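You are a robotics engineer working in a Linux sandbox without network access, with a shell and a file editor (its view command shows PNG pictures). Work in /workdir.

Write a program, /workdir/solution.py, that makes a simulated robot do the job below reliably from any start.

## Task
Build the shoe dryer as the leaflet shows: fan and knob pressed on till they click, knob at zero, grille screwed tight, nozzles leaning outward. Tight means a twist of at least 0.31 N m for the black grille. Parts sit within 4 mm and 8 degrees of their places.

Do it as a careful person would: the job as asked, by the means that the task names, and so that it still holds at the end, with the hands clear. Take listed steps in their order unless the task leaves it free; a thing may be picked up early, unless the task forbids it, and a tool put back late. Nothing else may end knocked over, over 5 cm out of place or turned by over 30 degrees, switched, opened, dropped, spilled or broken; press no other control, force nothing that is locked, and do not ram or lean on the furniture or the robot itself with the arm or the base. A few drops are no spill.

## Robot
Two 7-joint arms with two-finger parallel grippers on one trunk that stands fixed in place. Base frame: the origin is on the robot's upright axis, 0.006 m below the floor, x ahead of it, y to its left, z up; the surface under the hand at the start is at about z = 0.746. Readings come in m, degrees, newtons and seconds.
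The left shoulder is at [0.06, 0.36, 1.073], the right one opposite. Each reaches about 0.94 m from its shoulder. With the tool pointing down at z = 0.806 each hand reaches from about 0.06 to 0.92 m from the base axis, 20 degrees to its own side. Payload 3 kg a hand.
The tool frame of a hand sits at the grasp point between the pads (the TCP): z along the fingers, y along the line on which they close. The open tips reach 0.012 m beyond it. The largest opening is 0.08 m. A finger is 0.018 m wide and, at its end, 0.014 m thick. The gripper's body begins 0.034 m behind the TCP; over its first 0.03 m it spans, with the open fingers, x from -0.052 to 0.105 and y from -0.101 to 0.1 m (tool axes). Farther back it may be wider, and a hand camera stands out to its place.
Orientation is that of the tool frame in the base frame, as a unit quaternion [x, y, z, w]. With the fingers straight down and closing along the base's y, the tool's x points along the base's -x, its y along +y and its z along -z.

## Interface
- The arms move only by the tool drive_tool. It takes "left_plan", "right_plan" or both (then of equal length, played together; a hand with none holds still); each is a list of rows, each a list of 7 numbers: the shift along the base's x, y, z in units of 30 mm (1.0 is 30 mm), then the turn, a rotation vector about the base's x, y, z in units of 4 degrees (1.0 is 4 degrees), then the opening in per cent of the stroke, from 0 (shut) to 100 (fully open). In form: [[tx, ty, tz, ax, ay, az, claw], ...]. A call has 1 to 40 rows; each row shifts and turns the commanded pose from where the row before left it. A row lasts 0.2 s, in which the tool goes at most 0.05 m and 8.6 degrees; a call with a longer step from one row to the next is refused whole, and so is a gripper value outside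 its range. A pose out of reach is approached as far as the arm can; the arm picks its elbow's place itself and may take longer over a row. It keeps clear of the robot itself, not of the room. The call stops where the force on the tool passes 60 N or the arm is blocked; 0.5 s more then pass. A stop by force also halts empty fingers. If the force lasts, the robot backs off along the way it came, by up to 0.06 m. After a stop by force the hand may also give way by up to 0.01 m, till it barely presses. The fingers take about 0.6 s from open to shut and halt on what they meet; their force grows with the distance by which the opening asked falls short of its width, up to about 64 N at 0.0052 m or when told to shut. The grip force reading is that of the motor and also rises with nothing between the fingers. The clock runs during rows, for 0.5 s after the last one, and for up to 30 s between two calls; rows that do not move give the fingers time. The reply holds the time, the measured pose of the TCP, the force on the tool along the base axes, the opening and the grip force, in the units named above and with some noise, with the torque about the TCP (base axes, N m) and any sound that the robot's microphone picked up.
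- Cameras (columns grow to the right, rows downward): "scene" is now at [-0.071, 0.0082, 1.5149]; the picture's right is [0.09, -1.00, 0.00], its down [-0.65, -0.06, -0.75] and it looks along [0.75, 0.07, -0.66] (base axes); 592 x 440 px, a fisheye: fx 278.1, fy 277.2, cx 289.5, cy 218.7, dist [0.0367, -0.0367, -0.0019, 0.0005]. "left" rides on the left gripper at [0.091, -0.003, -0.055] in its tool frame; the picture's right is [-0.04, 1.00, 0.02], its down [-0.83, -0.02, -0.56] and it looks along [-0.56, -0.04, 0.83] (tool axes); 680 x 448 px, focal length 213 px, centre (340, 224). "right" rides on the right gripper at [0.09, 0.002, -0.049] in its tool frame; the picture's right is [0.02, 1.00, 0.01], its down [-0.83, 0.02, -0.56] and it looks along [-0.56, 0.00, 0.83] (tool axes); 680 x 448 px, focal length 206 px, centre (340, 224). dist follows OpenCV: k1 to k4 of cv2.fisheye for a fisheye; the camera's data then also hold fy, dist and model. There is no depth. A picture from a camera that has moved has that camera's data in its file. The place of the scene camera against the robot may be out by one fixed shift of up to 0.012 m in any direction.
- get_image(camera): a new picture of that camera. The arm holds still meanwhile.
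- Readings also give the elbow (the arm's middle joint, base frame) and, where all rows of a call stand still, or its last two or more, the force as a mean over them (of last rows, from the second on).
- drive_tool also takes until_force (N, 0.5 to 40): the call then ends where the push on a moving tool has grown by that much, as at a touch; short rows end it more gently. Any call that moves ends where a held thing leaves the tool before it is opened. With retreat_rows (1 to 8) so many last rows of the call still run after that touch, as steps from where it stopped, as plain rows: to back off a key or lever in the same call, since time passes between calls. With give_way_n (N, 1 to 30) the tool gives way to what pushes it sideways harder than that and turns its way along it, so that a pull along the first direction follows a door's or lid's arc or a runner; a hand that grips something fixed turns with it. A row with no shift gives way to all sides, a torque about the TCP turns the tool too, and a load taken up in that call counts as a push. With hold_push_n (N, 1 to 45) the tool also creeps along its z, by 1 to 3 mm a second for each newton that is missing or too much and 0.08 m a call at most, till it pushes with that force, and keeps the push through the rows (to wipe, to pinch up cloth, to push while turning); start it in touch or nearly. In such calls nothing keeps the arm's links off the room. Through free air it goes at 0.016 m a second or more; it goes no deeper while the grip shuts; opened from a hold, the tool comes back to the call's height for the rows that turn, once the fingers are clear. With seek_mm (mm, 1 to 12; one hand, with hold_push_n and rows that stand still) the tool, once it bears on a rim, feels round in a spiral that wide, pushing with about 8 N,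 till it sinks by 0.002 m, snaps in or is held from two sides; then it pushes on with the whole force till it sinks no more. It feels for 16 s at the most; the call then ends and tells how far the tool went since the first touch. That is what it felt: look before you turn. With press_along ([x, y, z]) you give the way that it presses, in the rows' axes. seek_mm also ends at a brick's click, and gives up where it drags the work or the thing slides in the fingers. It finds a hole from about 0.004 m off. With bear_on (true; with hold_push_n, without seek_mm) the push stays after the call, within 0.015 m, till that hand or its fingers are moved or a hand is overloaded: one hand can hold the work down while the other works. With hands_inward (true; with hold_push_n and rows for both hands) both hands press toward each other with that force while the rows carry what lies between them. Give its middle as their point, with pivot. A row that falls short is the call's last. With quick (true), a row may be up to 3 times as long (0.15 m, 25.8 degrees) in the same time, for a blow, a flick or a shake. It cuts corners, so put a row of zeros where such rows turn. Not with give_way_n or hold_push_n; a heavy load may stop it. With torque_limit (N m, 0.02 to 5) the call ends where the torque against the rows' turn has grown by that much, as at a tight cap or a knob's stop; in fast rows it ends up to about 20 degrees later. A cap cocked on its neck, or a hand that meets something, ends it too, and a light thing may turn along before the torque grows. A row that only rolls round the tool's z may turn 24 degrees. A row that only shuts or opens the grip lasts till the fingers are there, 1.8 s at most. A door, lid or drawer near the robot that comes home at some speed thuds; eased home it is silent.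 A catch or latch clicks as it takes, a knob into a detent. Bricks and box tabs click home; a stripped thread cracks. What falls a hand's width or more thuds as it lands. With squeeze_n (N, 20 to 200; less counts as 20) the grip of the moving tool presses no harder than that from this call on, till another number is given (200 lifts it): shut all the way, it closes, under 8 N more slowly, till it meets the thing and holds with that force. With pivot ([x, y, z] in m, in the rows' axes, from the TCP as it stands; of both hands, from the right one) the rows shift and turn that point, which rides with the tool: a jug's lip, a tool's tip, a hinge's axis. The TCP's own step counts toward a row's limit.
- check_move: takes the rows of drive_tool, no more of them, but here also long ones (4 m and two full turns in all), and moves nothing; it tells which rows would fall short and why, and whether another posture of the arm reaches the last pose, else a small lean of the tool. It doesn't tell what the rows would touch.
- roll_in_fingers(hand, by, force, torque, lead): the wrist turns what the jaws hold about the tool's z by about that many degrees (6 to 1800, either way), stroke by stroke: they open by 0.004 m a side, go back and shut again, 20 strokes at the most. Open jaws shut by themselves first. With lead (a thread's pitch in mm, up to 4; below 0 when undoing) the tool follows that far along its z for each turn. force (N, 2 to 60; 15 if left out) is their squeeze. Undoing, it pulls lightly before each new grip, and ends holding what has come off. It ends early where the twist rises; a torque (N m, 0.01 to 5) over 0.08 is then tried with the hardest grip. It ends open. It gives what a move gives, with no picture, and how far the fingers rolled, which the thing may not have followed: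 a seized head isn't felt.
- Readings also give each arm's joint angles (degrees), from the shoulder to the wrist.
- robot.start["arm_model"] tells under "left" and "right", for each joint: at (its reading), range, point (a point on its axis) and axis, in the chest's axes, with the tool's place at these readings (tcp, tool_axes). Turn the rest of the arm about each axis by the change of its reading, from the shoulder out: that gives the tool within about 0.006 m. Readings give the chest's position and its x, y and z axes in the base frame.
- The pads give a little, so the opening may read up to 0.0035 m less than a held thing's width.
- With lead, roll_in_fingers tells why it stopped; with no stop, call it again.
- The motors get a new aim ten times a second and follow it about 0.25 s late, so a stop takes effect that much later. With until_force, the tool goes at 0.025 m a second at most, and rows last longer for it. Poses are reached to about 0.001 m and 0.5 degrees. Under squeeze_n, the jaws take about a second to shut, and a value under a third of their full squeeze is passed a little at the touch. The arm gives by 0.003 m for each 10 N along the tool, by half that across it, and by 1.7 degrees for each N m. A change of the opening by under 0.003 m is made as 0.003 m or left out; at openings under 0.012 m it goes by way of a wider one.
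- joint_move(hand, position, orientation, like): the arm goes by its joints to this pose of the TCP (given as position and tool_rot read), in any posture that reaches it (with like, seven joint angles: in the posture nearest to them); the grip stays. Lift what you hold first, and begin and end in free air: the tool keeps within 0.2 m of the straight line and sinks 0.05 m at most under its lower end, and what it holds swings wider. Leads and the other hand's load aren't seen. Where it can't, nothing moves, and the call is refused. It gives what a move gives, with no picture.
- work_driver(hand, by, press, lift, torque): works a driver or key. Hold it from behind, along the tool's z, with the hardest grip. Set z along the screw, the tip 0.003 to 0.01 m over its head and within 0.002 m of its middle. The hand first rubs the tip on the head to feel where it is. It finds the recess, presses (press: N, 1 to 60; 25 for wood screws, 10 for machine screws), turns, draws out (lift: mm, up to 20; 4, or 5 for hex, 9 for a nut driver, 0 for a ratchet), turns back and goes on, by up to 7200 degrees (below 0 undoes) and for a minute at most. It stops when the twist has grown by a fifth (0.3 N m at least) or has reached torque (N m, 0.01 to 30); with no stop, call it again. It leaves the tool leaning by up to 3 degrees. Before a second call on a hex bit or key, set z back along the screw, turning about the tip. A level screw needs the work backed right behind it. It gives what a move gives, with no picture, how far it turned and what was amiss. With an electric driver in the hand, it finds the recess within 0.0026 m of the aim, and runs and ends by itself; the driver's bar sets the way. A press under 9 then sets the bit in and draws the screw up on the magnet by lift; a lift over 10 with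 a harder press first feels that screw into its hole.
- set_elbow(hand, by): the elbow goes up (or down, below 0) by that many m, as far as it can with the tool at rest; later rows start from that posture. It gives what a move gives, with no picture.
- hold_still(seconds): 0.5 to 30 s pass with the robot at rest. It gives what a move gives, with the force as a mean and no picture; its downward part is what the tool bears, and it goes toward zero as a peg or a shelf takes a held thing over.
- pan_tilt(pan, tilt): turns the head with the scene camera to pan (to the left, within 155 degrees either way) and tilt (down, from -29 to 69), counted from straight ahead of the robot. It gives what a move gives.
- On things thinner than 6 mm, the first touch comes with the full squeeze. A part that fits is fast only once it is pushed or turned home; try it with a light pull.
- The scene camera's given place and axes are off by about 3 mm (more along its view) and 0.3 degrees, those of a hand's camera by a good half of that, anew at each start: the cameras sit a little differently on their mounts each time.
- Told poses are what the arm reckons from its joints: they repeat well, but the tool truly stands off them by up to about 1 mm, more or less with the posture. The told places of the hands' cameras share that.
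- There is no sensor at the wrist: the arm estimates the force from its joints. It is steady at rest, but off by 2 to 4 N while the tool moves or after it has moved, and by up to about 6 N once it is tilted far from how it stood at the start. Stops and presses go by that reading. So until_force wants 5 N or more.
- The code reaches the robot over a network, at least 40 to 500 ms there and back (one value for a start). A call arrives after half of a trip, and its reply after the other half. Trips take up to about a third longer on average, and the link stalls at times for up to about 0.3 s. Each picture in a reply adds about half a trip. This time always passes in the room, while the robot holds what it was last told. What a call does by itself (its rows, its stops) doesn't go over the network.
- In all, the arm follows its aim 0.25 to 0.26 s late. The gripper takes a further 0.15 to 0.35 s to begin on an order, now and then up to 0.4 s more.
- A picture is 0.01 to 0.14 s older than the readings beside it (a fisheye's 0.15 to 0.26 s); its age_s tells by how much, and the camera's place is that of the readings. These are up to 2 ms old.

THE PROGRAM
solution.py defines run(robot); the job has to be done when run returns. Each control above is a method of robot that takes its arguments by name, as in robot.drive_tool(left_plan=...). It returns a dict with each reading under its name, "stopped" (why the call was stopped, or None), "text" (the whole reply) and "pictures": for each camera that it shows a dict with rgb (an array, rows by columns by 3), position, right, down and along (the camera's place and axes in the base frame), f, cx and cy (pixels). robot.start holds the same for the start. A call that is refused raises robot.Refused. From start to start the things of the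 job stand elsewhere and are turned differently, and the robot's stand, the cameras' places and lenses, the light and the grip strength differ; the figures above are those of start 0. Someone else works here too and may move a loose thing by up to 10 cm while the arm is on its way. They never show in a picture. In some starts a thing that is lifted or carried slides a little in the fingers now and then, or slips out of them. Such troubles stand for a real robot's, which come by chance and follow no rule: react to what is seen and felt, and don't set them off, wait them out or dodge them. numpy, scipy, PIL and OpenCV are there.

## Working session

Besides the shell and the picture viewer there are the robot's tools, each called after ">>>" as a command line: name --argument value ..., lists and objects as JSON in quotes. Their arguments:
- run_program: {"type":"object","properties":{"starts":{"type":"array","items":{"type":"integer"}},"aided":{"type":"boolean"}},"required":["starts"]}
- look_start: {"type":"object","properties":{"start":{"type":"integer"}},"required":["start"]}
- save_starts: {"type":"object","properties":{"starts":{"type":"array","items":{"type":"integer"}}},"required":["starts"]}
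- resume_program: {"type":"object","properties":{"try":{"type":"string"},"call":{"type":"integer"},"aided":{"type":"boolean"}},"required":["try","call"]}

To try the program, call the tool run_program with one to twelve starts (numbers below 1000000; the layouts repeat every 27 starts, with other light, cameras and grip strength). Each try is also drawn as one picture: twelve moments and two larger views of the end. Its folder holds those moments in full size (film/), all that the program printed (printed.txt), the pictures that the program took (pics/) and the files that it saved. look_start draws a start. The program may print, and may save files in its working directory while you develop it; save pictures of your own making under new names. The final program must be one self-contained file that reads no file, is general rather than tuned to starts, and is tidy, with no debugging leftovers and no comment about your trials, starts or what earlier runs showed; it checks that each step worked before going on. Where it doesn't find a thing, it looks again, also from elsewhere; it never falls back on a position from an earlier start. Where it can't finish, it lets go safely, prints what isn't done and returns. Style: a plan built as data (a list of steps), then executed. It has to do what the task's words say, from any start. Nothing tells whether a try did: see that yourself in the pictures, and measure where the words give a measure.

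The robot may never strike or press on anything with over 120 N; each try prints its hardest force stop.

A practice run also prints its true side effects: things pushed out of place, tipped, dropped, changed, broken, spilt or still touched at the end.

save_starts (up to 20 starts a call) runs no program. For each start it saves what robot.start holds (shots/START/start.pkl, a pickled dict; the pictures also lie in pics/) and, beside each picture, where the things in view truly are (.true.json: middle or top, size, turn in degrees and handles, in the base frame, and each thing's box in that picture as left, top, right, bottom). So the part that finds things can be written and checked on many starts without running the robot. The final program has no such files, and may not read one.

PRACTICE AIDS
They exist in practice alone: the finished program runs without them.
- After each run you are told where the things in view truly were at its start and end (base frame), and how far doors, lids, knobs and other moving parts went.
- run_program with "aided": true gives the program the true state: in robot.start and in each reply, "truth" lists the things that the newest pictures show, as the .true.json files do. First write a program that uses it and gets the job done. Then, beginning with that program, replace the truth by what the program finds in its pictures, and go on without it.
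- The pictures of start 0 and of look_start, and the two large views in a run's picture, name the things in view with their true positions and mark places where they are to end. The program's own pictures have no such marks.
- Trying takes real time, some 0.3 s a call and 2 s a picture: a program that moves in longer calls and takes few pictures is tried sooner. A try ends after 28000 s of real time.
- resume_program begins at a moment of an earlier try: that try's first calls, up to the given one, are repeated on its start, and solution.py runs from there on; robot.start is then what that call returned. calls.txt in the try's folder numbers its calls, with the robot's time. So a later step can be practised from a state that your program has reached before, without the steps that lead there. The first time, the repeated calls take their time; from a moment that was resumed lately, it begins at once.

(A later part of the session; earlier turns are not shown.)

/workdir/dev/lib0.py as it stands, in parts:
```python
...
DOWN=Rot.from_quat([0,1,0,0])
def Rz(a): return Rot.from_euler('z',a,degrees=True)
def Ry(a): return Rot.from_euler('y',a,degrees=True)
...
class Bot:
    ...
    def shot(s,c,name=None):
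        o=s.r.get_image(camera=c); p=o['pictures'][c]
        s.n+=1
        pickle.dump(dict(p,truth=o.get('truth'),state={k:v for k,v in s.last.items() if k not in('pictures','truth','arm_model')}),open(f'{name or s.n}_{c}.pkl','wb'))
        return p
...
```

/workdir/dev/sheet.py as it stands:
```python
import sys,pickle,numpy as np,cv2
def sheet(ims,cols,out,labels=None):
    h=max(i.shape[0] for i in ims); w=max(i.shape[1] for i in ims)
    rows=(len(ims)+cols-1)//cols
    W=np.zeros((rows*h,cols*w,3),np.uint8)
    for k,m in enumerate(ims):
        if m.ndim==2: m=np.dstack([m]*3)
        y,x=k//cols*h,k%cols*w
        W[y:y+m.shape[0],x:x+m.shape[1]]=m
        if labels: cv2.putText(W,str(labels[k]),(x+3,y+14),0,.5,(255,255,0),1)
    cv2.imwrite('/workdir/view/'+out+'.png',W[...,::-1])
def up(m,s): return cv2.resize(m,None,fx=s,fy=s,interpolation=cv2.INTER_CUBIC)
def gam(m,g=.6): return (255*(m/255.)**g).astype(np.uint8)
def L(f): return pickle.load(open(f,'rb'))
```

>>> run_program --starts '[0]' --aided true

```text
start 0: the program ran to its end; ended at 285 s after 155 calls; force stops 0; side effects: none; picture: runs/005_start0/film.png
truly, at the start (base frame, m): shoe dryer base middle [0.605, 0.126, 0.786], turned -1.0 degrees; short black duct middle [0.718, -0.31, 0.793], turned -126.0 degrees; teal nozzle middle [0.831, 0.438, 0.804], turned 87.0 degrees; short black duct middle [0.732, -0.187, 0.793], turned -42.0 degrees; teal nozzle middle [0.753, 0.442, 0.804], turned 87.0 degrees; long white duct middle [0.794, -0.222, 0.822], turned -140.0 degrees; teal nozzle middle [0.825, 0.323, 0.804], turned -93.0 degrees; long white duct middle [0.724, -0.1, 0.822], turned 145.0 degrees; teal nozzle middle [0.748, 0.327, 0.804], turned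 -93.0 degrees; yellow charcoal cartridge middle [0.754, -0.117, 0.778], turned -77.0 degrees; yellow charcoal cartridge middle [0.546, -0.256, 0.778], turned -95.0 degrees; blue filter middle [0.564, 0.471, 0.761], turned 45.0 degrees; white fan wheel middle [0.585, -0.151, 0.767], turned -95.0 degrees; black grille middle [0.513, 0.366, 0.767], turned 63.0 degrees; orange timer knob middle [0.685, 0.492, 0.762], turned 46.0 degrees; duct board middle [0.659, -0.197, 0.755], turned -95.0 degrees
truly, at the end (base frame, m): shoe dryer base middle [0.605, 0.126, 0.786], turned -1.0 degrees; short black duct middle [0.718, -0.31, 0.793], turned -126.0 degrees; teal nozzle middle [0.831, 0.438, 0.804], turned 87.0 degrees; short black duct middle [0.732, -0.187, 0.793], turned -42.0 degrees; teal nozzle middle [0.753, 0.442, 0.804], turned 87.0 degrees; long white duct middle [0.794, -0.222, 0.822], turned -140.0 degrees; long white duct middle [0.724, -0.1, 0.822], turned 145.0 degrees; yellow charcoal cartridge middle [0.754, -0.117, 0.778], turned -77.0 degrees; yellow charcoal cartridge middle [0.546, -0.256, 0.778], turned -95.0 degrees; blue filter middle [0.564, 0.471, 0.761], turned 45.0 degrees; white fan wheel middle [0.585, -0.148, 0.767], turned -96.0 degrees; black grille middle [0.514, 0.366, 0.767], turned 63.0 degrees; duct board middle [0.659, -0.197, 0.755], turned -95.0 degrees; nozzle board middle [0.704, 0.386, 0.755], turned -93.0 degrees; shoe dryer leaflet middle [0.977, 0.228, 0.878], turned -93.0 degrees
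2 /workdir/runs/005_start0
mm 0.039569854736328125
grip left 0.0449 36.5
[0.5001, -0.137, 1.0692] [51.9, -14.2, -37.9, 140.8, 61.8, 53.6, -116.8]
grip left 0.0719 0.2
grip left 0.0139 36.9
[0.5002, -0.1366, 1.0865] [51.0, -16.0, -36.7, 140.0, 58.9, 54.1, -113.3]
grip left 0.0399 0.1
STOP stopped in row 4 (left hand): the force on the tool changed by as much as was asked; the commanded pose now lies on the row's line, as far along as the tool got
grip left 0.0122 33.5
[0.5001, -0.1373, 1.0807] [51.1, -15.6, -37.0, 140.5, 60.4, 53.7, -114.7]
STOP stopped in row 5 (left hand): the force on the tool changed by as much as was asked; the commanded pose now lies on the row's line, as far along as the tool got
grip left 0.0403 0.0
STOP stopped in row 4 (right hand): the force on the tool changed by as much as was asked; the commanded pose now lies on the row's line, as far along as the tool got
grip right 0.0162 36.9
[0.4998, 0.1368, 1.0849] [100.3, -82.1, -80.1, 142.2, -43.3, 42.1, -42.5]
grip right 0.0281 0.1
grip right 0.0238 36.4
[0.5001, 0.1371, 1.0761] [100.1, -81.9, -81.3, 142.7, -43.8, 41.1, -42.9]
grip right 0.0479 0.0
grip right 0.0274 38.2
[0.5002, 0.137, 1.0414] [100.1, -81.8, -86.2, 143.9, -45.9, 38.1, -45.1]
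grip right 0.0564 0.1
```

```bash
cd /workdir; head -12 runs/005_start0/calls.txt | cut -c1-200; python3 - <<'E'
import sys; sys.path.insert(0,'dev')
from sheet import *
R='runs/005_start0/'
N=['noz_side0_right','noz_side90_right','noz_side-90_right','noz_under_right','noz_held_left','filter_side90_right','filter_under_right','grille_side90_right','grille_under_right','grille_held_left','fan_side-90_left','fan_under_left','fan_held_right','cart_side-90_left','cart_under_left','cart_held_right','long_side-90_left','long_under_left','long_held_right','filter_held_left']
sheet([up(gam(L(R+n+'.pkl')['rgb'])[(170 if 'held' in n else 129):,245:435][:190],2) for n in N],5,'c',N)
E
```

```text
1 1.4 s drive_tool
2 3.6 s drive_tool
3 3.9 s get_image
4 7.0 s drive_tool
5 7.2 s get_image
6 8.3 s drive_tool
7 11.3 s drive_tool
8 11.6 s get_image
9 14.6 s drive_tool
10 14.9 s get_image
11 17.1 s drive_tool
12 20.1 s drive_tool
```

View /workdir/view/c.png

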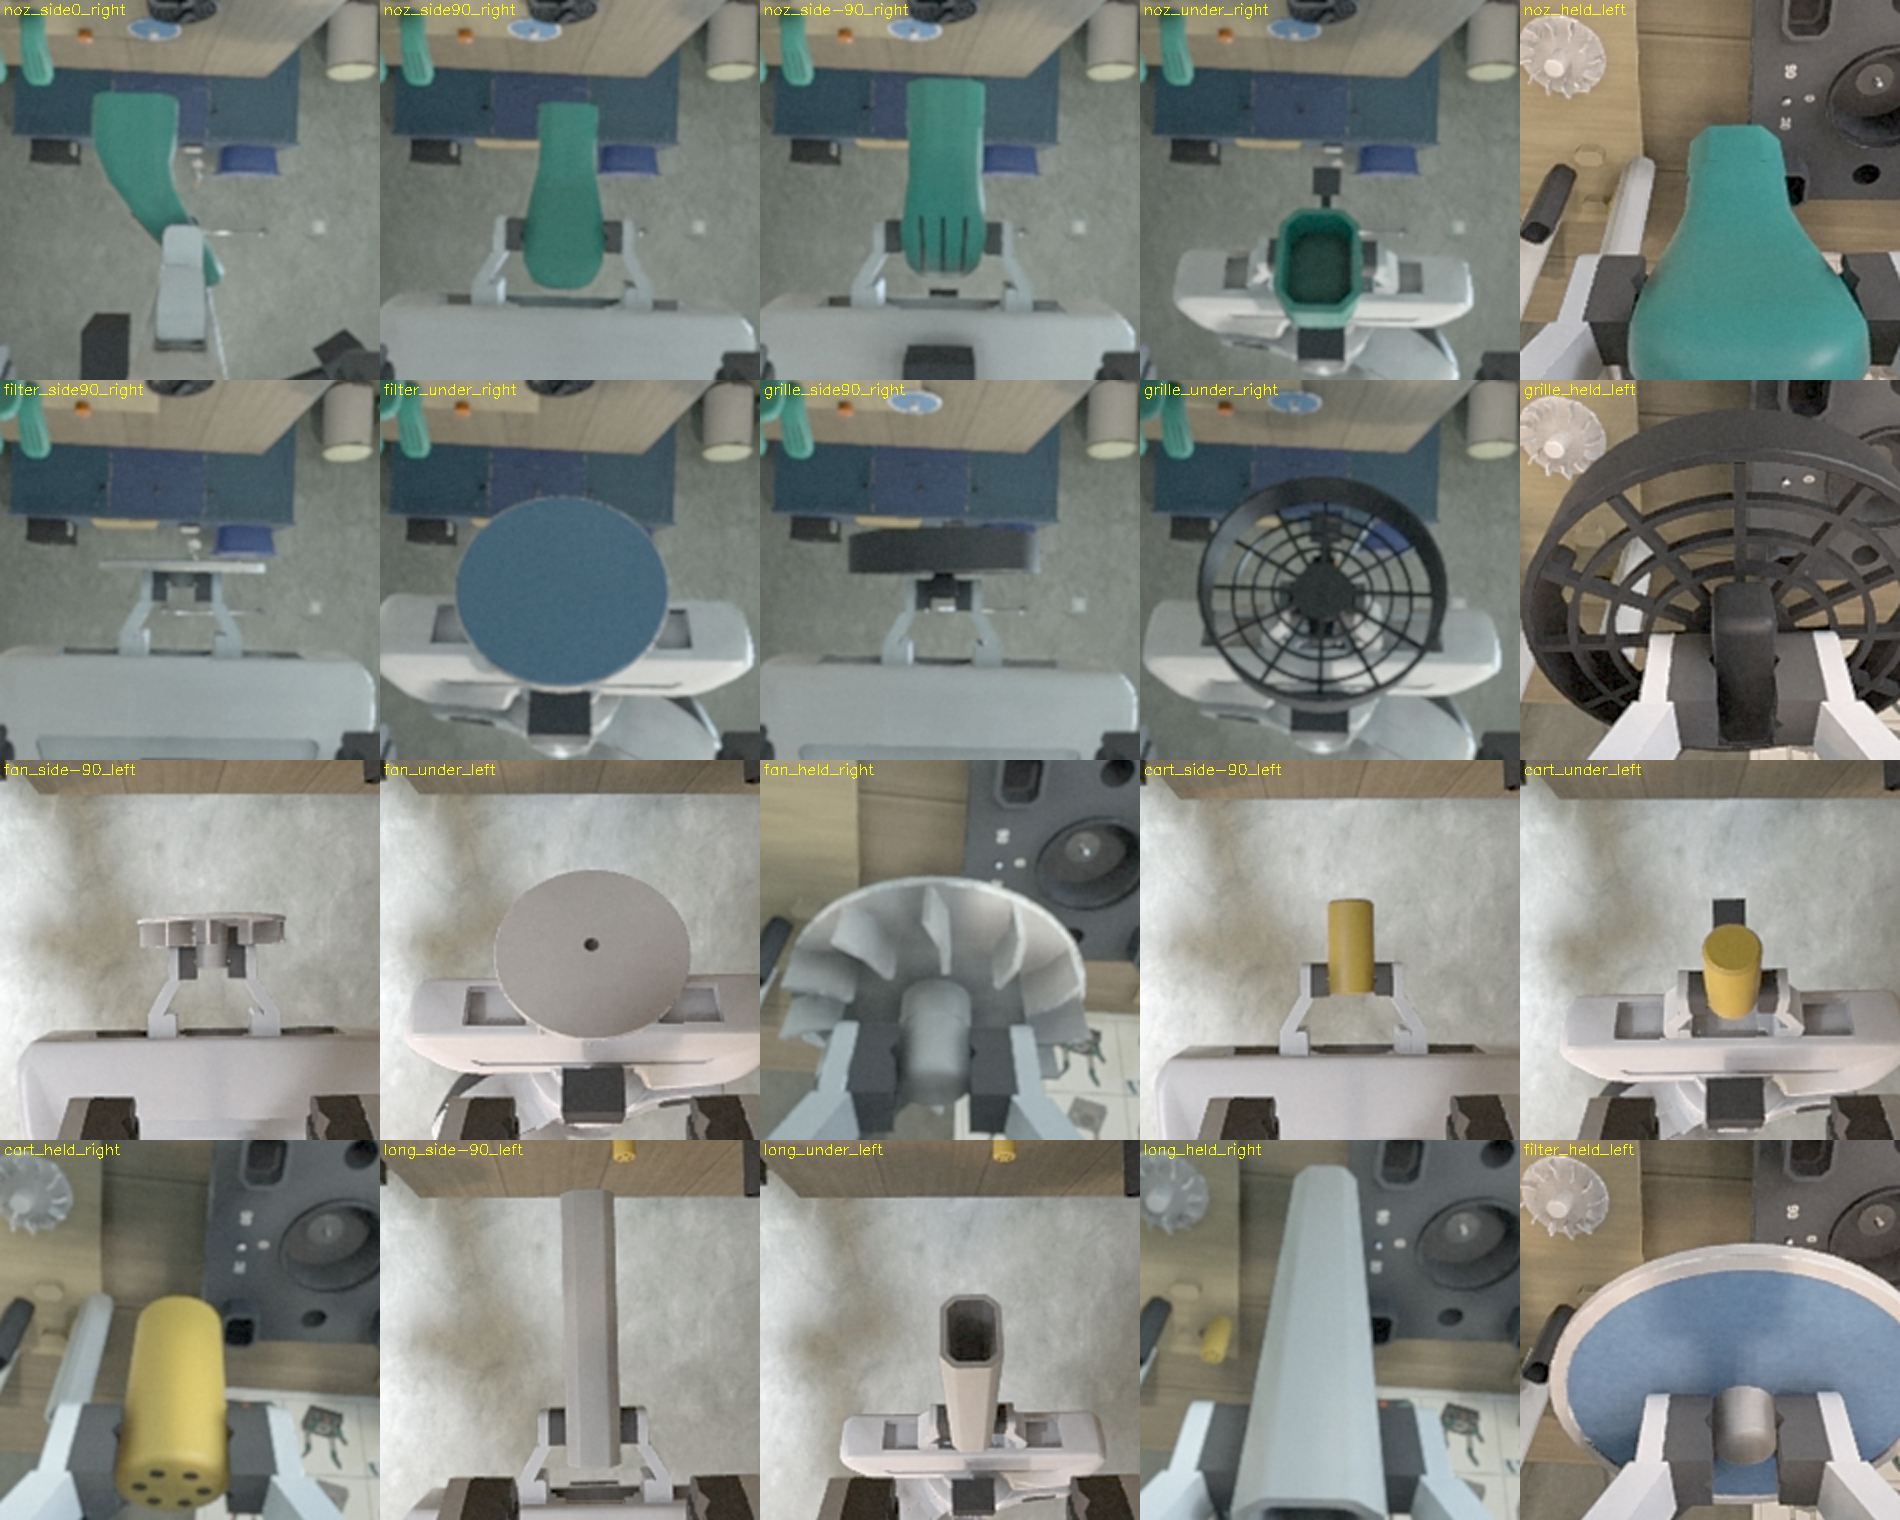

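```bash
cd /workdir; cat > dev/fitlib.py <<'E'
"""dev: parametric shape fitting"""
import numpy as np, cv2, pickle
from scipy.spatial.transform import Rotation as Rot
def pose(p=(0,0,0),w=(0,0,0)):
    T=np.eye(4); T[:3,:3]=cv2.Rodrigues(np.radians(np.array(w,float)))[0]; T[:3,3]=p; return T
inv=np.linalg.inv
def ap(T,X): return X@T[:3,:3].T+T[:3,3]
def circle(r,z,n=32,at=(0,0)):
    a=np.arange(n)*2*np.pi/n
    r=r*(1+(np.pi/n)**2/3)
    return np.stack([at[0]+r*np.cos(a),at[1]+r*np.sin(a),np.full(n,z)],1)
def octagon(a,b,c,z,at=(0,0)):
    q=[(a,b-c),(a-c,b),(c-a,b),(-a,b-c),(-a,c-b),(c-a,-b),(a-c,-b),(a,c-b)]
    return np.array([(x+at[0],y+at[1],z) for x,y in q],float)
def rounded(a,b,r,z,n=5):
    out=[]
    for k,(sx,sy) in enumerate([(1,1),(-1,1),(-1,-1),(1,-1)]):
        for t in (k+np.linspace(0,1,n))*np.pi/2: out.append((sx*(a-r)+r*np.cos(t),sy*(b-r)+r*np.sin(t),z))
    return np.array(out)
def loft(rings,caps=(1,1)):
    n=len(rings[0]); V=np.concatenate(rings); T=[]
    for k in range(len(rings)-1):
        for i in range(n):
            a,b=k*n+i,k*n+(i+1)%n
            T+=[(a,b,b+n),(a,b+n,a+n)]
    e=len(V)-n
    for i in range(1,n-1):
        if caps[0]: T.append((0,i+1,i))
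        if caps[1]: T.append((e,e+i,e+i+1))
    return V,np.array(T)
class Shape:
    def __init__(s,pieces,hide=()):
        o=np.cumsum([0]+[len(v) for v,_ in pieces])
        s.V=np.concatenate([v for v,_ in pieces])/1000; s.T=np.concatenate([t+k for (_,t),k in zip(pieces,o)])
        tri=s.V[s.T]; N=np.cross(tri[:,1]-tri[:,0],tri[:,2]-tri[:,0]); N/=np.linalg.norm(N,axis=1,keepdims=True)+1e-18
        d={}
        for f,t in enumerate(s.T.tolist()):
            for i in range(3): d.setdefault(tuple(sorted((t[i],t[i-1]))),[]).append(f)
        E=np.array(list(d)); F=np.array([(v[0],v[-1]) for v in d.values()])
        c=(N[F[:,0]]*N[F[:,1]]).sum(1); sharp=(c<.8)|(F[:,0]==F[:,1]); k=sharp|(c<.9999)
        s.E=E[k]; s.N=N[F[k]]; s.sharp=sharp[k]; s.tri=tri
class View:
    def __init__(s,f):
        p=pickle.load(open(f,'rb')); s.p=p; s.rgb=p['rgb']; s.f=p['f']; s.c=np.array([p['cx']-.5,p['cy']-.5])
        s.cam=f.split('_')[-1][:-4]; s.name=f.split('/')[-1][:-4]
        s.T=np.eye(4); s.T[:3,:3]=Rot.from_matrix(np.array([p['right'],p['down'],p['along']]).T).as_matrix(); s.T[:3,3]=p['position']
        s.img=cv2.GaussianBlur(np.sqrt(s.rgb.astype(np.float32)/255),(0,0),.6)
        st=p['state']; s.tool={}; s.width={}
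        for h in('left','right'):
            T=np.eye(4); T[:3,:3]=Rot.from_quat(st[h+'_tool_rot']).as_matrix(); T[:3,3]=st[h+'_position']; s.tool[h]=T; s.width[h]=st[h+'_gripper_width']
        s.occ=np.concatenate([ap(inv(s.T)@s.tool[h],hand_tris(s.width[h])) for h in s.tool])
    def px(s,X): return s.c+s.f*X[...,:2]/np.maximum(X[...,2:],1e-3)
def rect(x0,x1,y0,y1,z): return np.array([(x1,y1,z),(x0,y1,z),(x0,y0,z),(x1,y0,z)],float)
def hand_tris(w):
    h=w*500
    V,T=loft([rect(-13,13,h+8,h+29,-38),rect(-12,12,h+12,h+28,-20),rect(-11,11,h+4,h+18,-8),rect(-11,11,h-1,h+18,-7),rect(-11,11,h-1,h+16,14)])
    B,S=loft([rect(-22,22,-102,102,-70),rect(-20,20,-102,102,-33)])
    return np.concatenate([V[T],(V*[-1,-1,1])[T],B[S]])/1000
def hidden(X,tri,eps=.0012):
    det=np.linalg.det(tri); tri=tri[det<-1e-14]
    if not len(tri) or not len(X): return np.zeros(len(X),bool)
    M=inv(tri).astype(np.float32)
    X=(X*(1-eps/np.linalg.norm(X,axis=1,keepdims=True))).astype(np.float32)
    a,b,c=(X@M[:,:,k].T for k in range(3))
    return ((a>0)&(b>0)&(c>0)&(a+b+c>1)).any(1)
def samples(sh,C,v,step=2.5,occ=None):
    V=ap(C,sh.V); a,b=V[sh.E[:,0]],V[sh.E[:,1]]
    fr=np.einsum('ekj,ej->ek',sh.N@C[:3,:3].T,a)<0
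    k=np.flatnonzero(((fr[:,0]!=fr[:,1])|(sh.sharp&fr[:,0]))&(a[:,2]>.01)&(b[:,2]>.01))
    Ln=np.minimum(np.linalg.norm(v.px(a[k])-v.px(b[k]),axis=1),600); cs=np.cumsum(Ln)
    u=np.arange(step/2,cs[-1],step); j=np.searchsorted(cs,u); t=1-(cs[j]-u)/Ln[j]; e=k[j]
    X=a[e]+(b[e]-a[e])*t[:,None]; uv=v.px(X)
    d=v.px(b[e])-v.px(a[e]); n=d[:,::-1]*[1,-1]/np.linalg.norm(d,axis=1,keepdims=True)
    ok=(uv>4).all(1)&(uv<[675,443]).all(1)
    tris=[V[sh.T],v.occ]+([occ] if occ is not None else [])
    ok[ok]=~hidden(X[ok],np.concatenate(tris))
    return e[ok],t[ok],uv[ok],n[ok]
def search(v,uv,n,reach):
    s=np.arange(-reach-1,reach+1.01,.5)
    P=(uv[:,None]+n[:,None]*s[None,:,None]).astype(np.float32); tg=n[:,None,::-1]*[1,-1]
    I=sum(cv2.remap(v.img,(P+k*tg).astype(np.float32),None,cv2.INTER_CUBIC) for k in(-1,0,1))/3
    G=np.linalg.norm(I[:,2:]-I[:,:-2],axis=2)
    l,m,r=G[:,:-2],G[:,1:-1],G[:,2:]; s=s[2:-2]
    sc=np.where((m>=l)&(m>r),np.sqrt(m),0)*np.exp(-.5*(s/reach*1.3)**2)
    j=sc.argmax(1); i=np.arange(len(j)); l,m,r=l[i,j],m[i,j],r[i,j]
    off=s[j]+.25*(r-l)/np.maximum(2*m-l-r,1e-6)*(sc[i,j]>0)
    return off,np.clip((m-.008)/.04,0,1)*(sc[i,j]>0)
def fit(build,place,P,S,views,reaches=(6,4,3,2,2,1.5,1.5,1.5),shapekeys=()):
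    P=dict(P); P0=dict(P); keys=list(S)
    for reach in reaches:
        sh=Shape(build(P)); A=[];B=[];Wt=[]
        Q={k:dict(P,**{k:P[k]+1e-3}) for k in keys}
        VV={k:np.concatenate([v for v,_ in build(Q[k])])/1000 if k in shapekeys else sh.V for k in keys}
        for v in views:
            e,t,uv,n=samples(sh,place(P,v),v)
            if not len(e): continue
            off,w=search(v,uv,n,reach)
            J=[]
            for k in keys:
                V=VV[k]; X=V[sh.E[e,0]]*(1-t[:,None])+V[sh.E[e,1]]*t[:,None]
                J.append(((v.px(ap(place(Q[k],v),X))-uv)*n).sum(1)/1e-3)
            A.append(np.array(J).T);B.append(off);Wt.append(w)
        A=np.concatenate(A);B=np.concatenate(B);W0=np.concatenate(Wt); d=np.zeros(len(keys)); pr=np.array([S[k]**-2. for k in keys]); x=np.array([P[k]-P0[k] for k in keys])
        for it in range(6):
            r=B-A@d; W=W0/(1+(r/(reach*(.6 if it<2 else .3)))**2)**2
            H=A.T@(A*W[:,None])+np.diag(pr); d=np.linalg.solve(H,A.T@(W*B)-pr*x)
        for k,dd in zip(keys,d): P[k]+=dd
    sd=np.sqrt(np.diag(inv(H)))
    print('n',len(B),'med res',np.median(abs(r[W0>.3])))
    print(' '.join(f'{k}={P[k]:.2f}({q:.2f})' for k,q in zip(keys,sd)))
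    return P
def overlay(sh,C,v,z=3,pad=12,size=None):
    e,t,uv,n=samples(sh,C,v,2)
    lo=np.maximum(uv.min(0)-pad,0).astype(int); hi=(uv.max(0)+pad).astype(int)
    if size: z=size/max(hi-lo)
    m=cv2.resize((255*(v.rgb[lo[1]:hi[1],lo[0]:hi[0]]/255.)**.6).astype(np.uint8),None,fx=z,fy=z,interpolation=cv2.INTER_CUBIC)
    for q in (uv-lo+.5)*z-.5: cv2.circle(m,tuple(np.round(q).astype(int).tolist()),0 if z<2.5 else 1,(255,0,0),-1)
    return m
def tw(P,n): return pose([P.get(n+k,0)/1000 for k in'xyz'],[P.get(n+k,0) for k in'abc'])
def six(n,a,b): return {**{n+k:a for k in'xyz'},**{n+k:b for k in'abc'}}
E
python3 - <<'E'
import sys; sys.path.insert(0,'dev')
from sheet import *; from cam import *
R='runs/004_start0/'
a=L(R+'basetop_left.pkl'); b=L(R+'baseobl_left.pkl')
c=np.array([.605,.126,.746])
for n,u,v in [('hole',(350,143),(351,131)),('hole2',(351,297),(351,270)),('dial',(276,222),(275,219)),('0',(295,222),(294,216)),('motor',(350,221),(350,203)),('sock',(275,139),(256,137)),('sock',(429,135),(454,132))]:
    print(n,np.round((tri([(a,u),(b,v)])-c)*1000/.977,1))
sheet([up(gam(L(R+'dialobl_left.pkl')['rgb'],.5)[10:300,310:630],3),up(gam(L(R+'welltop_left.pkl')['rgb'],.5)[20:310,215:535],3)],2,'a')
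E
```

```text
hole [-89.7   1.8  58.7]
hole2 [88.  -0.7 56.8]
dial [ -3.5 -83.4  66.3]
0 [ -2.7 -63.6  59.6]
motor [-0.7  0.2 28.9]
sock [-91.3 -77.6  75.9]
sock [-89.3  82.6  78.8]
```

View /workdir/view/a.png

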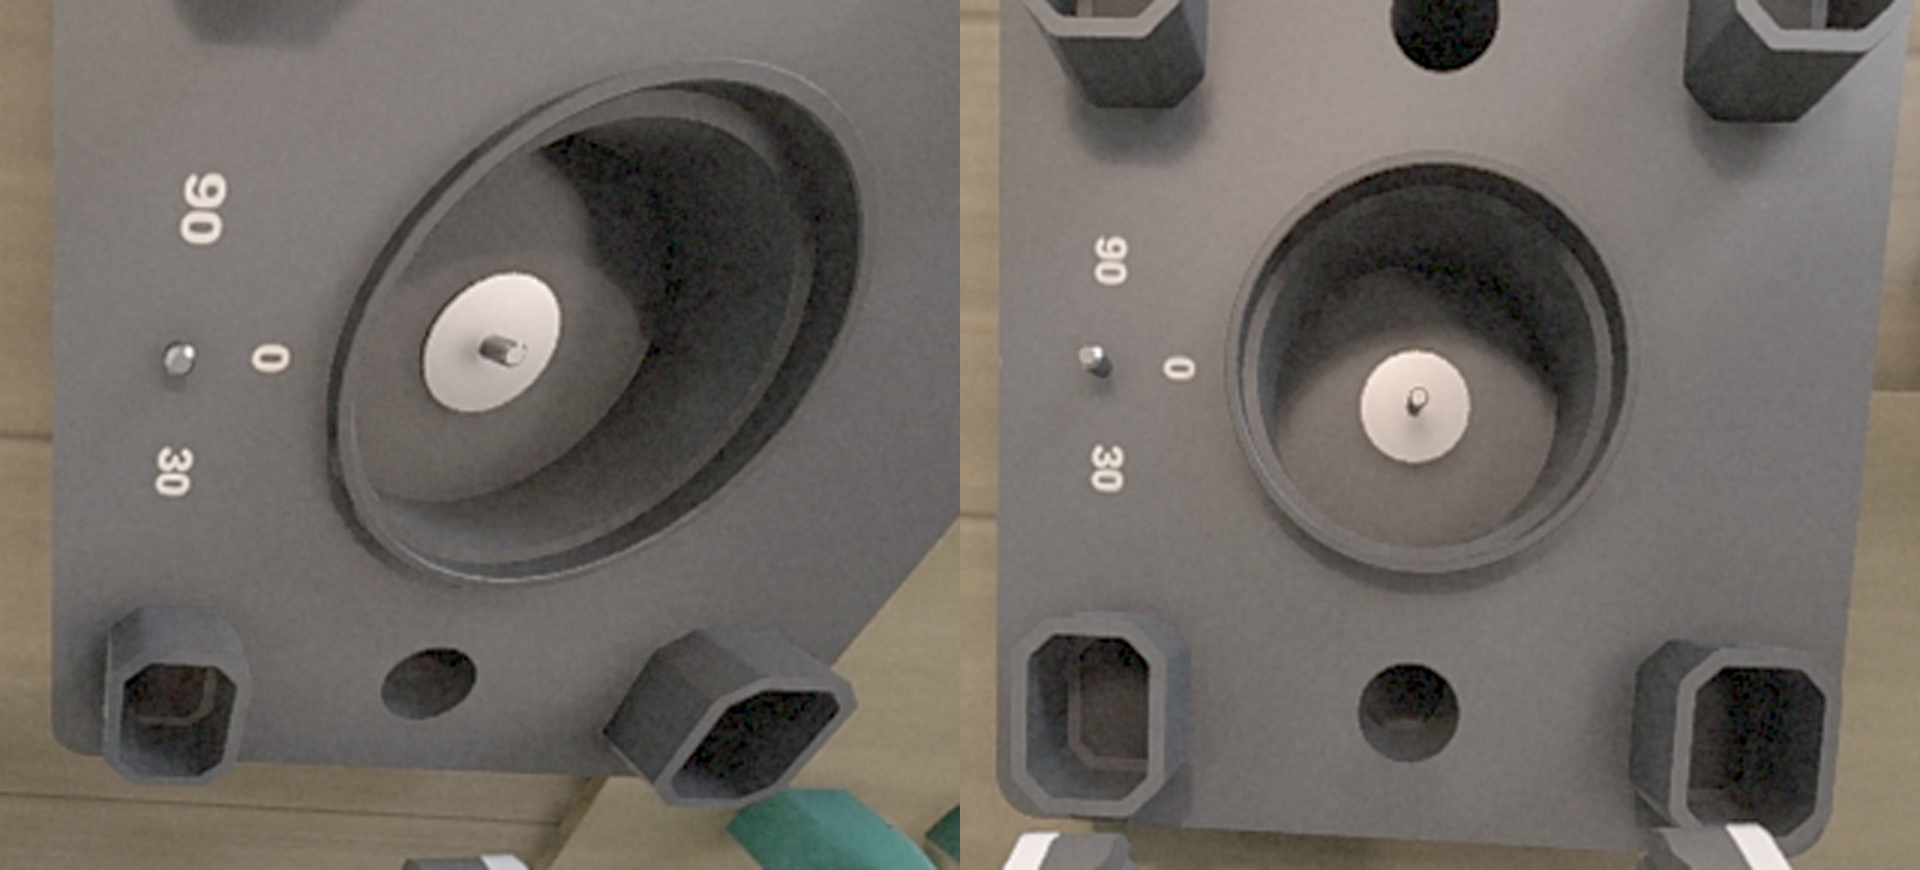

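```bash
cd /workdir; cat > dev/kin.py <<'E'
class Arm:
    def __init__(self, model, chest):
        self.at = np.radians(model["at"]); self.low, self.high = np.radians(model["range"]).T
        self.point = np.array(model["point"])@chest[:3,:3].T+chest[:3,3]
        self.axis = np.array(model["axis"])@chest[:3,:3].T
        self.axis /= np.linalg.norm(self.axis,axis=1,keepdims=True)
        T=np.eye(4); T[:3,:3]=Rot.from_matrix(np.array(model['tool_axes']).T).as_matrix(); T[:3,3]=model['tcp']; self.tool=chest@T
        self.K=np.zeros((7,4,4))
        for K,a,p in zip(self.K,self.axis,self.point):
            K[:3,:3]=np.cross(np.eye(3),a); K[:3,3]=np.cross(p,a)
        self.K2=self.K@self.K
    def links(self,q):
        d=(q-self.at)[...,None,None]
        M=np.eye(4)+np.sin(d)*self.K+(1-np.cos(d))*self.K2
        for j in range(1,7): M[...,j,:,:]=M[...,j-1,:,:]@M[...,j,:,:]
        return M
    def fk(self,q): return self.links(q)[...,6,:,:]@self.tool
    def ik(self,T):
        n=len(T); q=np.tile(np.radians([0,20,0,100,0,60,-45]),(n,1)); free=[0,1,3,4,5,6]
        d=T[:,:3,3]-.2*T[:,:3,2]-self.point[0]; q[:,0]=np.arctan2(d[:,1],d[:,0])*self.axis[0,2]
        rel=self.fk(q)[:,:3,:3].transpose(0,2,1)@T[:,:3,:3]
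        q[:,6]+=np.arctan2(rel[:,1,0]-rel[:,0,1],rel[:,0,0]+rel[:,1,1])*np.sign(self.axis[6]@self.tool[:3,2])
        for it in range(20):
            M=self.links(q); F=M[:,6]@self.tool
            e=np.concatenate([T[:,:3,3]-F[:,:3,3],.15*np.cross(F[:,:3,:3],T[:,:3,:3],axis=1).sum(2)],1)
            a=np.einsum('njab,jb->nja',M[...,:3,:3],self.axis); p=np.einsum('njab,jb->nja',M[...,:3,:3],self.point)+M[...,:3,3]
            J=np.concatenate([np.cross(a,F[:,None,:3,3]-p),.3*a],2)[:,free]
            s=np.linalg.solve(J@J.transpose(0,2,1)+2e-4*np.eye(6),J@e[...,None])[...,0]
            q[:,free]+=s/np.maximum(1,abs(s).max(1,keepdims=True)/.5)
            q[:,3]=np.maximum(q[:,3],np.radians(32))
        mid=(self.low+self.high)/2; q=(q-mid+np.pi)%(2*np.pi)-np.pi+mid
        ok=(np.linalg.norm(e,axis=1)<5e-4)&(q>self.low+.05).all(1)&(q<self.high-.05).all(1)
        return q,ok
def arms(start):
    C=np.eye(4); C[:3,:3]=np.array(start['chest axes']).T; C[:3,3]=start['chest position']
    return {h:Arm(start['arm_model'][h],C) for h in('left','right')}
def TT(p,R):
    T=np.eye(4); T[:3,:3]=R.as_matrix(); T[:3,3]=p; return T
E
cat dev/lib0.py dev/kin.py - > solution.py <<'E'
import time
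def run(robot):
    b=Bot(robot); A=arms(robot.start)
    def jm(h,p,R):
        q,ok=A[h].ik(TT(p,R)[None])
        if not ok[0]: print('no ik',np.degrees(q[0]).round()); return False
        t0=time.time(); s0=b.last['time_s']
        try: b.last=robot.joint_move(hand=h,position=list(map(float,p)),orientation=R.as_quat().tolist(),like=np.degrees(q[0]).tolist())
        except robot.Refused as e: print('refused',e); return False
        F=A[h].fk(np.radians(b.last[h+'_joint angles']))
        print(np.degrees(q[0]).round(),np.round(b.last[h+'_joint angles']),np.round((b.pose(h)[0]-p)*1000,1),np.round((F[:3,3]-b.pose(h)[0])*1000,1),round(b.last['time_s']-s0,1),round(time.time()-t0,1),b.last['stopped'])
        return True
    def look(h,t,R,d,n):
        if jm(h,np.array(t)-R.apply(np.array([.09,0,-.052])+np.array([-.56,0,.83])*d),R): b.shot(h,n)
    B=[.632,.213,.82]
    jm('right',[.35,-.4,1.1],DOWN)
    k=0
    for yaw,tilt,d in [(0,0,.25),(0,34,.24),(70,15,.24),(-80,0,.25),(-80,30,.24),(-170,5,.25),(-170,30,.24),(-45,10,.24),(0,-12,.26),(0,10,.19)]:
        k+=1; look('left',B,Rz(yaw)*Ry(tilt)*DOWN,d,f'base{k}')
    jm('left',[.5,.4,1.05],DOWN)
    for yaw,tilt,d in [(0,10,.25),(0,-10,.17),(90,-10,.17),(45,34,.16),(-90,0,.2),(-160,0,.22)]:
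        k+=1; look('left',[.587,.657,.775],Rz(yaw)*Ry(tilt)*DOWN,d,f'lying{k}')
    jm('left',[.35,.5,1.1],DOWN)
    for yaw,tilt,d in [(0,0,.28),(45,0,.27),(110,0,.27),(45,-15,.3)]:
        k+=1; look('right',B,Rz(yaw)*Ry(tilt)*DOWN,d,f'base{k}')
    jm('right',[.35,-.4,1.1],DOWN)
    b.shot('scene','all')
E
```

```text
(no output)
```

>>> run_program --starts '[9]' --aided true

```text
start 9: the program ran to its end; ended at 77 s after 45 calls; force stops 0; side effects: none; picture: runs/006_start9/film.png
truly, at the start (base frame, m): shoe dryer base middle [0.632, 0.213, 0.788], turned 1.0 degrees; short black duct middle [0.766, 0.022, 0.795], turned -43.0 degrees; teal nozzle middle [0.759, 0.55, 0.806], turned 100.0 degrees; short black duct middle [0.679, -0.233, 0.763], turned 167.0 degrees; teal nozzle middle [0.587, 0.657, 0.766], turned 82.0 degrees; long white duct middle [0.792, -0.072, 0.823], turned 154.0 degrees; teal nozzle middle [0.777, 0.448, 0.806], turned -80.0 degrees; long white duct middle [0.703, -0.082, 0.823], turned 108.0 degrees; teal nozzle middle [0.709, 0.436, 0.806], turned -80.0 degrees; yellow charcoal cartridge middle [0.634, -0.14, 0.781], turned -92.0 degrees; yellow charcoal cartridge middle [0.572, -0.137, 0.781], turned -92.0 degrees; blue filter middle [0.502, 0.514, 0.763], turned 26.0 degrees; white fan wheel middle [0.605, -0.034, 0.77], turned -92.0 degrees; black grille middle [0.616, 0.403, 0.774], turned -152.0 degrees; orange timer knob middle [0.613, 0.514, 0.765], turned 45.0 degrees; nozzle board middle [0.659, 0.48, 0.759], turned -80.0 degrees
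truly, at the end (base frame, m): shoe dryer base middle [0.632, 0.213, 0.788], turned 1.0 degrees; short black duct middle [0.766, 0.022, 0.795], turned -43.0 degrees; teal nozzle middle [0.759, 0.55, 0.806], turned 100.0 degrees; short black duct middle [0.679, -0.233, 0.763], turned 167.0 degrees; teal nozzle middle [0.587, 0.657, 0.766], turned 82.0 degrees; long white duct middle [0.792, -0.072, 0.823], turned 154.0 degrees; teal nozzle middle [0.777, 0.448, 0.806], turned -80.0 degrees; long white duct middle [0.703, -0.082, 0.823], turned 108.0 degrees; teal nozzle middle [0.709, 0.436, 0.806], turned -80.0 degrees; yellow charcoal cartridge middle [0.634, -0.14, 0.781], turned -92.0 degrees; yellow charcoal cartridge middle [0.572, -0.137, 0.781], turned -92.0 degrees; blue filter middle [0.502, 0.514, 0.763], turned 26.0 degrees; white fan wheel middle [0.605, -0.034, 0.77], turned -92.0 degrees; black grille middle [0.616, 0.403, 0.774], turned -152.0 degrees; orange timer knob middle [0.613, 0.514, 0.765], turned 45.0 degrees
13.  15.  -2. 114.  19.  55.  70.] [-0.1 -0.2 -0.2] [0.5 0.6 0.1] 2.9 1.4 None
[ 10.  10.   0. 120.  -0.  50. -70.] [  6.  10.   4. 120.  -1.  50. -70.] [ 0.1 -0.2  0. ] [-0.3  1.  -0.3] 4.7 2.3 None
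[ 25.  26.   0.  97. -25.  76. -45.] [ 25.  26.   0.  97. -25.  77. -45.] [ 0.4  0.7 -0.1] [-0.2  0.6 -0.1] 2.1 0.9 None
[  13.   16.    0.  112.   -3.   47. -155.] [  12.   16.    2.  112.   -3.   47. -155.] [-0.2 -0.1 -0.3] [-0.2 -0.3  1.1] 4.0 1.8 None
[  14.    4.    0.  138.  -49.   15. -112.] [  20.    4.   -7.  138.  -48.   15. -112.] [-0.4 -0.2  0.1] [-0.1  0.9 -0. ] 2.5 1.1 None
[ 15.  15.   0. 112.  -6.  62. -27.] [ 16.  15.  -1. 112.  -5.  62. -27.] [-0.5  0.3 -0.4] [0.2 0.3 0.9] 3.3 1.5 None
[ 17.  -3.   0. 142.  -7.  29.  23.] [ 20.  -3.  -2. 142.  -8.  29.  24.] [ 0.  -0.2  0.3] [-0.1  0.2 -0. ] 2.6 1.1 None
[ 14.  22.   0. 108.   3.  59.  12.] [ 13.  22.   1. 108.   3.  59.  12.] [0.2 0.1 0.3] [0.2 0.7 1. ] 2.4 1.0 None
[ -5. -17.   0. 140.  -0.  57.  -5.] [ -4. -17.  -1. 140.  -0.  57.  -5.] [-0.3  0.3  0. ] [-0.   0.4  0.1] 2.7 1.2 None
[-29.  20.   0. 111.  -6.  58. -26.] [-28.  20.  -1. 111.  -5.  58. -26.] [ 0.3 -0.2 -0. ] [-0.2 -0.3  0.1] 2.8 1.2 None
[-30.  22.   0. 126.  12.  24. -41.] [-31.  22.   1. 126.  12.  24. -41.] [ 0.3 -0.1  0.1] [-0.6  0.  -0.4] 2.2 0.8 None
[-27.  24.   0. 121. -17.  32.  78.] [-26.  24.  -1. 121. -16.  32.  77.] [-0.2 -0.6  0.2] [0.2 0.3 0.7] 4.2 1.7 None
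[-33.  58.   0.  61.   7.  95.  11.] [-33.  58.  -0.  61.   7.  95.  11.] [ 0.2  0.6 -1.5] [-0.6  0.4  0.8] 3.8 1.6 None
[ -31.   25.    0.  113.   -0.   42. -121.] [ -32.   25.    1.  113.   -1.   42. -121.] [-0.2  0.2 -0.3] [ 0.2 -0.1  0.8] 4.7 2.0 None
[ -29.   27.    0.  107.   -0.   46. -189.] [ -30.   27.    2.  107.   -1.   46. -188.] [ 0.1  0.5 -0. ] [0.1 0.2 0.9] 3.0 1.2 None
[-26. -43.   0. 153.  -0.  70. -26.] [-25. -43.  -0. 153.  -0.  70. -26.] [-0.2  0.1  0.1] [-0.   0.5 -0.3] 5.2 2.2 None
[49. 46.  0. 60. -0. 74. 49.] [48. 46.  2. 60. -1. 74. 49.] [ 0.2  0.4 -0.1] [0.1 0.5 0.3] 3.7 2.0 None
[45. 42.  0. 69. -0. 70.  0.] [44. 42.  1. 68. -0. 70.  0.] [0.3 0.3 0.4] [-0.8  1.  -0.4] 2.6 1.0 None
[ 41.  54.   0.  47.  -0.  79. -69.] [ 39.  54.   5.  47.  -4.  79. -68.] [-0.2 -0.2  0.4] [0.3 0.  0.2] 3.0 1.2 None
[ 45.  21.   0. 107.  -0.  37.   0.] [ 45.  21.  -0. 107.   0.  37.  -0.] [-0.5  0.2  0.5] [ 0.5 -0.2  0.6] 3.1 1.3 None
[ -8. -49.   0. 157.   0.  73.  -8.] [ -7. -49.  -0. 156.  -0.  73.  -8.] [-0.4  0.   0. ] [0.4 0.2 0.3] 3.4 1.8 None
```

```bash
cd /workdir; cat > dev/fitbase.py <<'E'
import sys,glob; sys.path.insert(0,'/workdir/dev')
from fitlib import *; from sheet import *
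def build(P):
    g=type('o',(),P); D=g.deck
    out=[loft([rounded(g.a,g.b,g.r,g.z0),rounded(g.a,g.b,g.r,D)])]
    for sx in(1,-1):
        for sy in(1,-1):
            at=(sx*g.sx,sy*g.sy)
            out.append(loft([octagon(g.oa,g.ob,g.oc,D,at),octagon(g.oa,g.ob,g.oc,82,at),octagon(g.ia,g.ib,g.ic,82,at),octagon(g.ia,g.ib,g.ic,D-3,at)],(0,0)))
        out.append(loft([circle(g.hr,D,24,(sx*g.hx,0))],(0,1)))
    out.append(loft([circle(g.no,D,40),circle(g.no,g.nz,40),circle(g.ni,g.nz,40),circle(g.ni,D,40)],(0,0)))
    out.append(loft([circle(g.wr,D,40)],(0,1)))
    out.append(loft([circle(g.dr,D,12,(0,g.dy)),circle(g.dr,g.dz,12,(0,g.dy))],(0,1)))
    return [(v*g.s/100,t) for v,t in out]
sh=dict(b=110,r=14,z0=0,deck=60,sx=90,sy=80,oa=24,ob=19,oc=9,ia=20,ib=15,ic=7,hr=14,hx=90,no=50,nz=70,ni=47,wr=43,dr=3,dy=-84,dz=69,s=95)
P=dict(sh,a=120,**six('p',0,0),**six('left',0,0),**six('right',0,0))
V=[View(f) for f in sorted(glob.glob('/workdir/runs/006_start9/base*.pkl'))]
place=lambda P,v: inv(v.T@tw(P,v.cam))@pose([.632,.213,.749],[0,0,1])@tw(P,'p')
S={**six('p',3,1),**six('left',2,.3),**six('right',2,.3)}
P=fit(build,place,P,S,V,(6,4,3))
P=fit(build,place,P,{**S,**{k:3 for k in sh}},V,(4,3,2,2,1.5,1.5,1.5),sh)
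pickle.dump(P,open('/workdir/dev/base9.pkl','wb'))
sheet([overlay(Shape(build(P)),place(P,v),v,size=900) for v in (V[0],V[-4])],2,'a')
E
time python3 dev/fitbase.py
```

```text
n 14294 med res 0.7266662600274387
px=-0.16(0.05) py=0.59(0.05) pz=-0.45(0.13) pa=0.10(0.05) pb=0.43(0.05) pc=0.08(0.12) leftx=1.02(0.26) lefty=0.93(0.21) leftz=2.68(0.13) lefta=-0.08(0.04) leftb=-0.26(0.06) leftc=0.08(0.12) rightx=1.43(0.54) righty=0.50(0.44) rightz=0.44(0.19) righta=0.12(0.08) rightb=0.00(0.11) rightc=0.23(0.11)
n 13777 med res 0.2872624636173017
px=-0.06(0.05) py=0.45(0.05) pz=-0.27(0.23) pa=0.09(0.05) pb=0.11(0.05) pc=0.04(0.12) leftx=0.42(0.26) lefty=1.58(0.24) leftz=2.91(0.52) lefta=0.10(0.05) leftb=-0.18(0.06) leftc=0.30(0.12) rightx=1.59(0.53) righty=-0.03(0.46) rightz=1.43(0.64) righta=0.13(0.08) rightb=-0.04(0.10) rightc=0.23(0.11) b=110.18(0.07) r=12.62(0.31) z0=3.46(0.55) deck=59.20(0.16) sx=88.26(0.07) sy=78.25(0.07) oa=20.61(0.09) ob=15.87(0.08) oc=4.57(0.18) ia=20.95(0.12) ib=15.79(0.09) ic=10.14(0.17) hr=12.13(0.09) hx=86.11(0.14) no=47.87(0.08) nz=65.04(0.19) ni=47.82(0.07) wr=42.52(0.09) dr=2.75(0.23) dy=-83.11(0.32) dz=66.88(0.76) s=95.05(0.22)
real	0m1.610s
user	0m2.945s
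sys	0m0.120s
```

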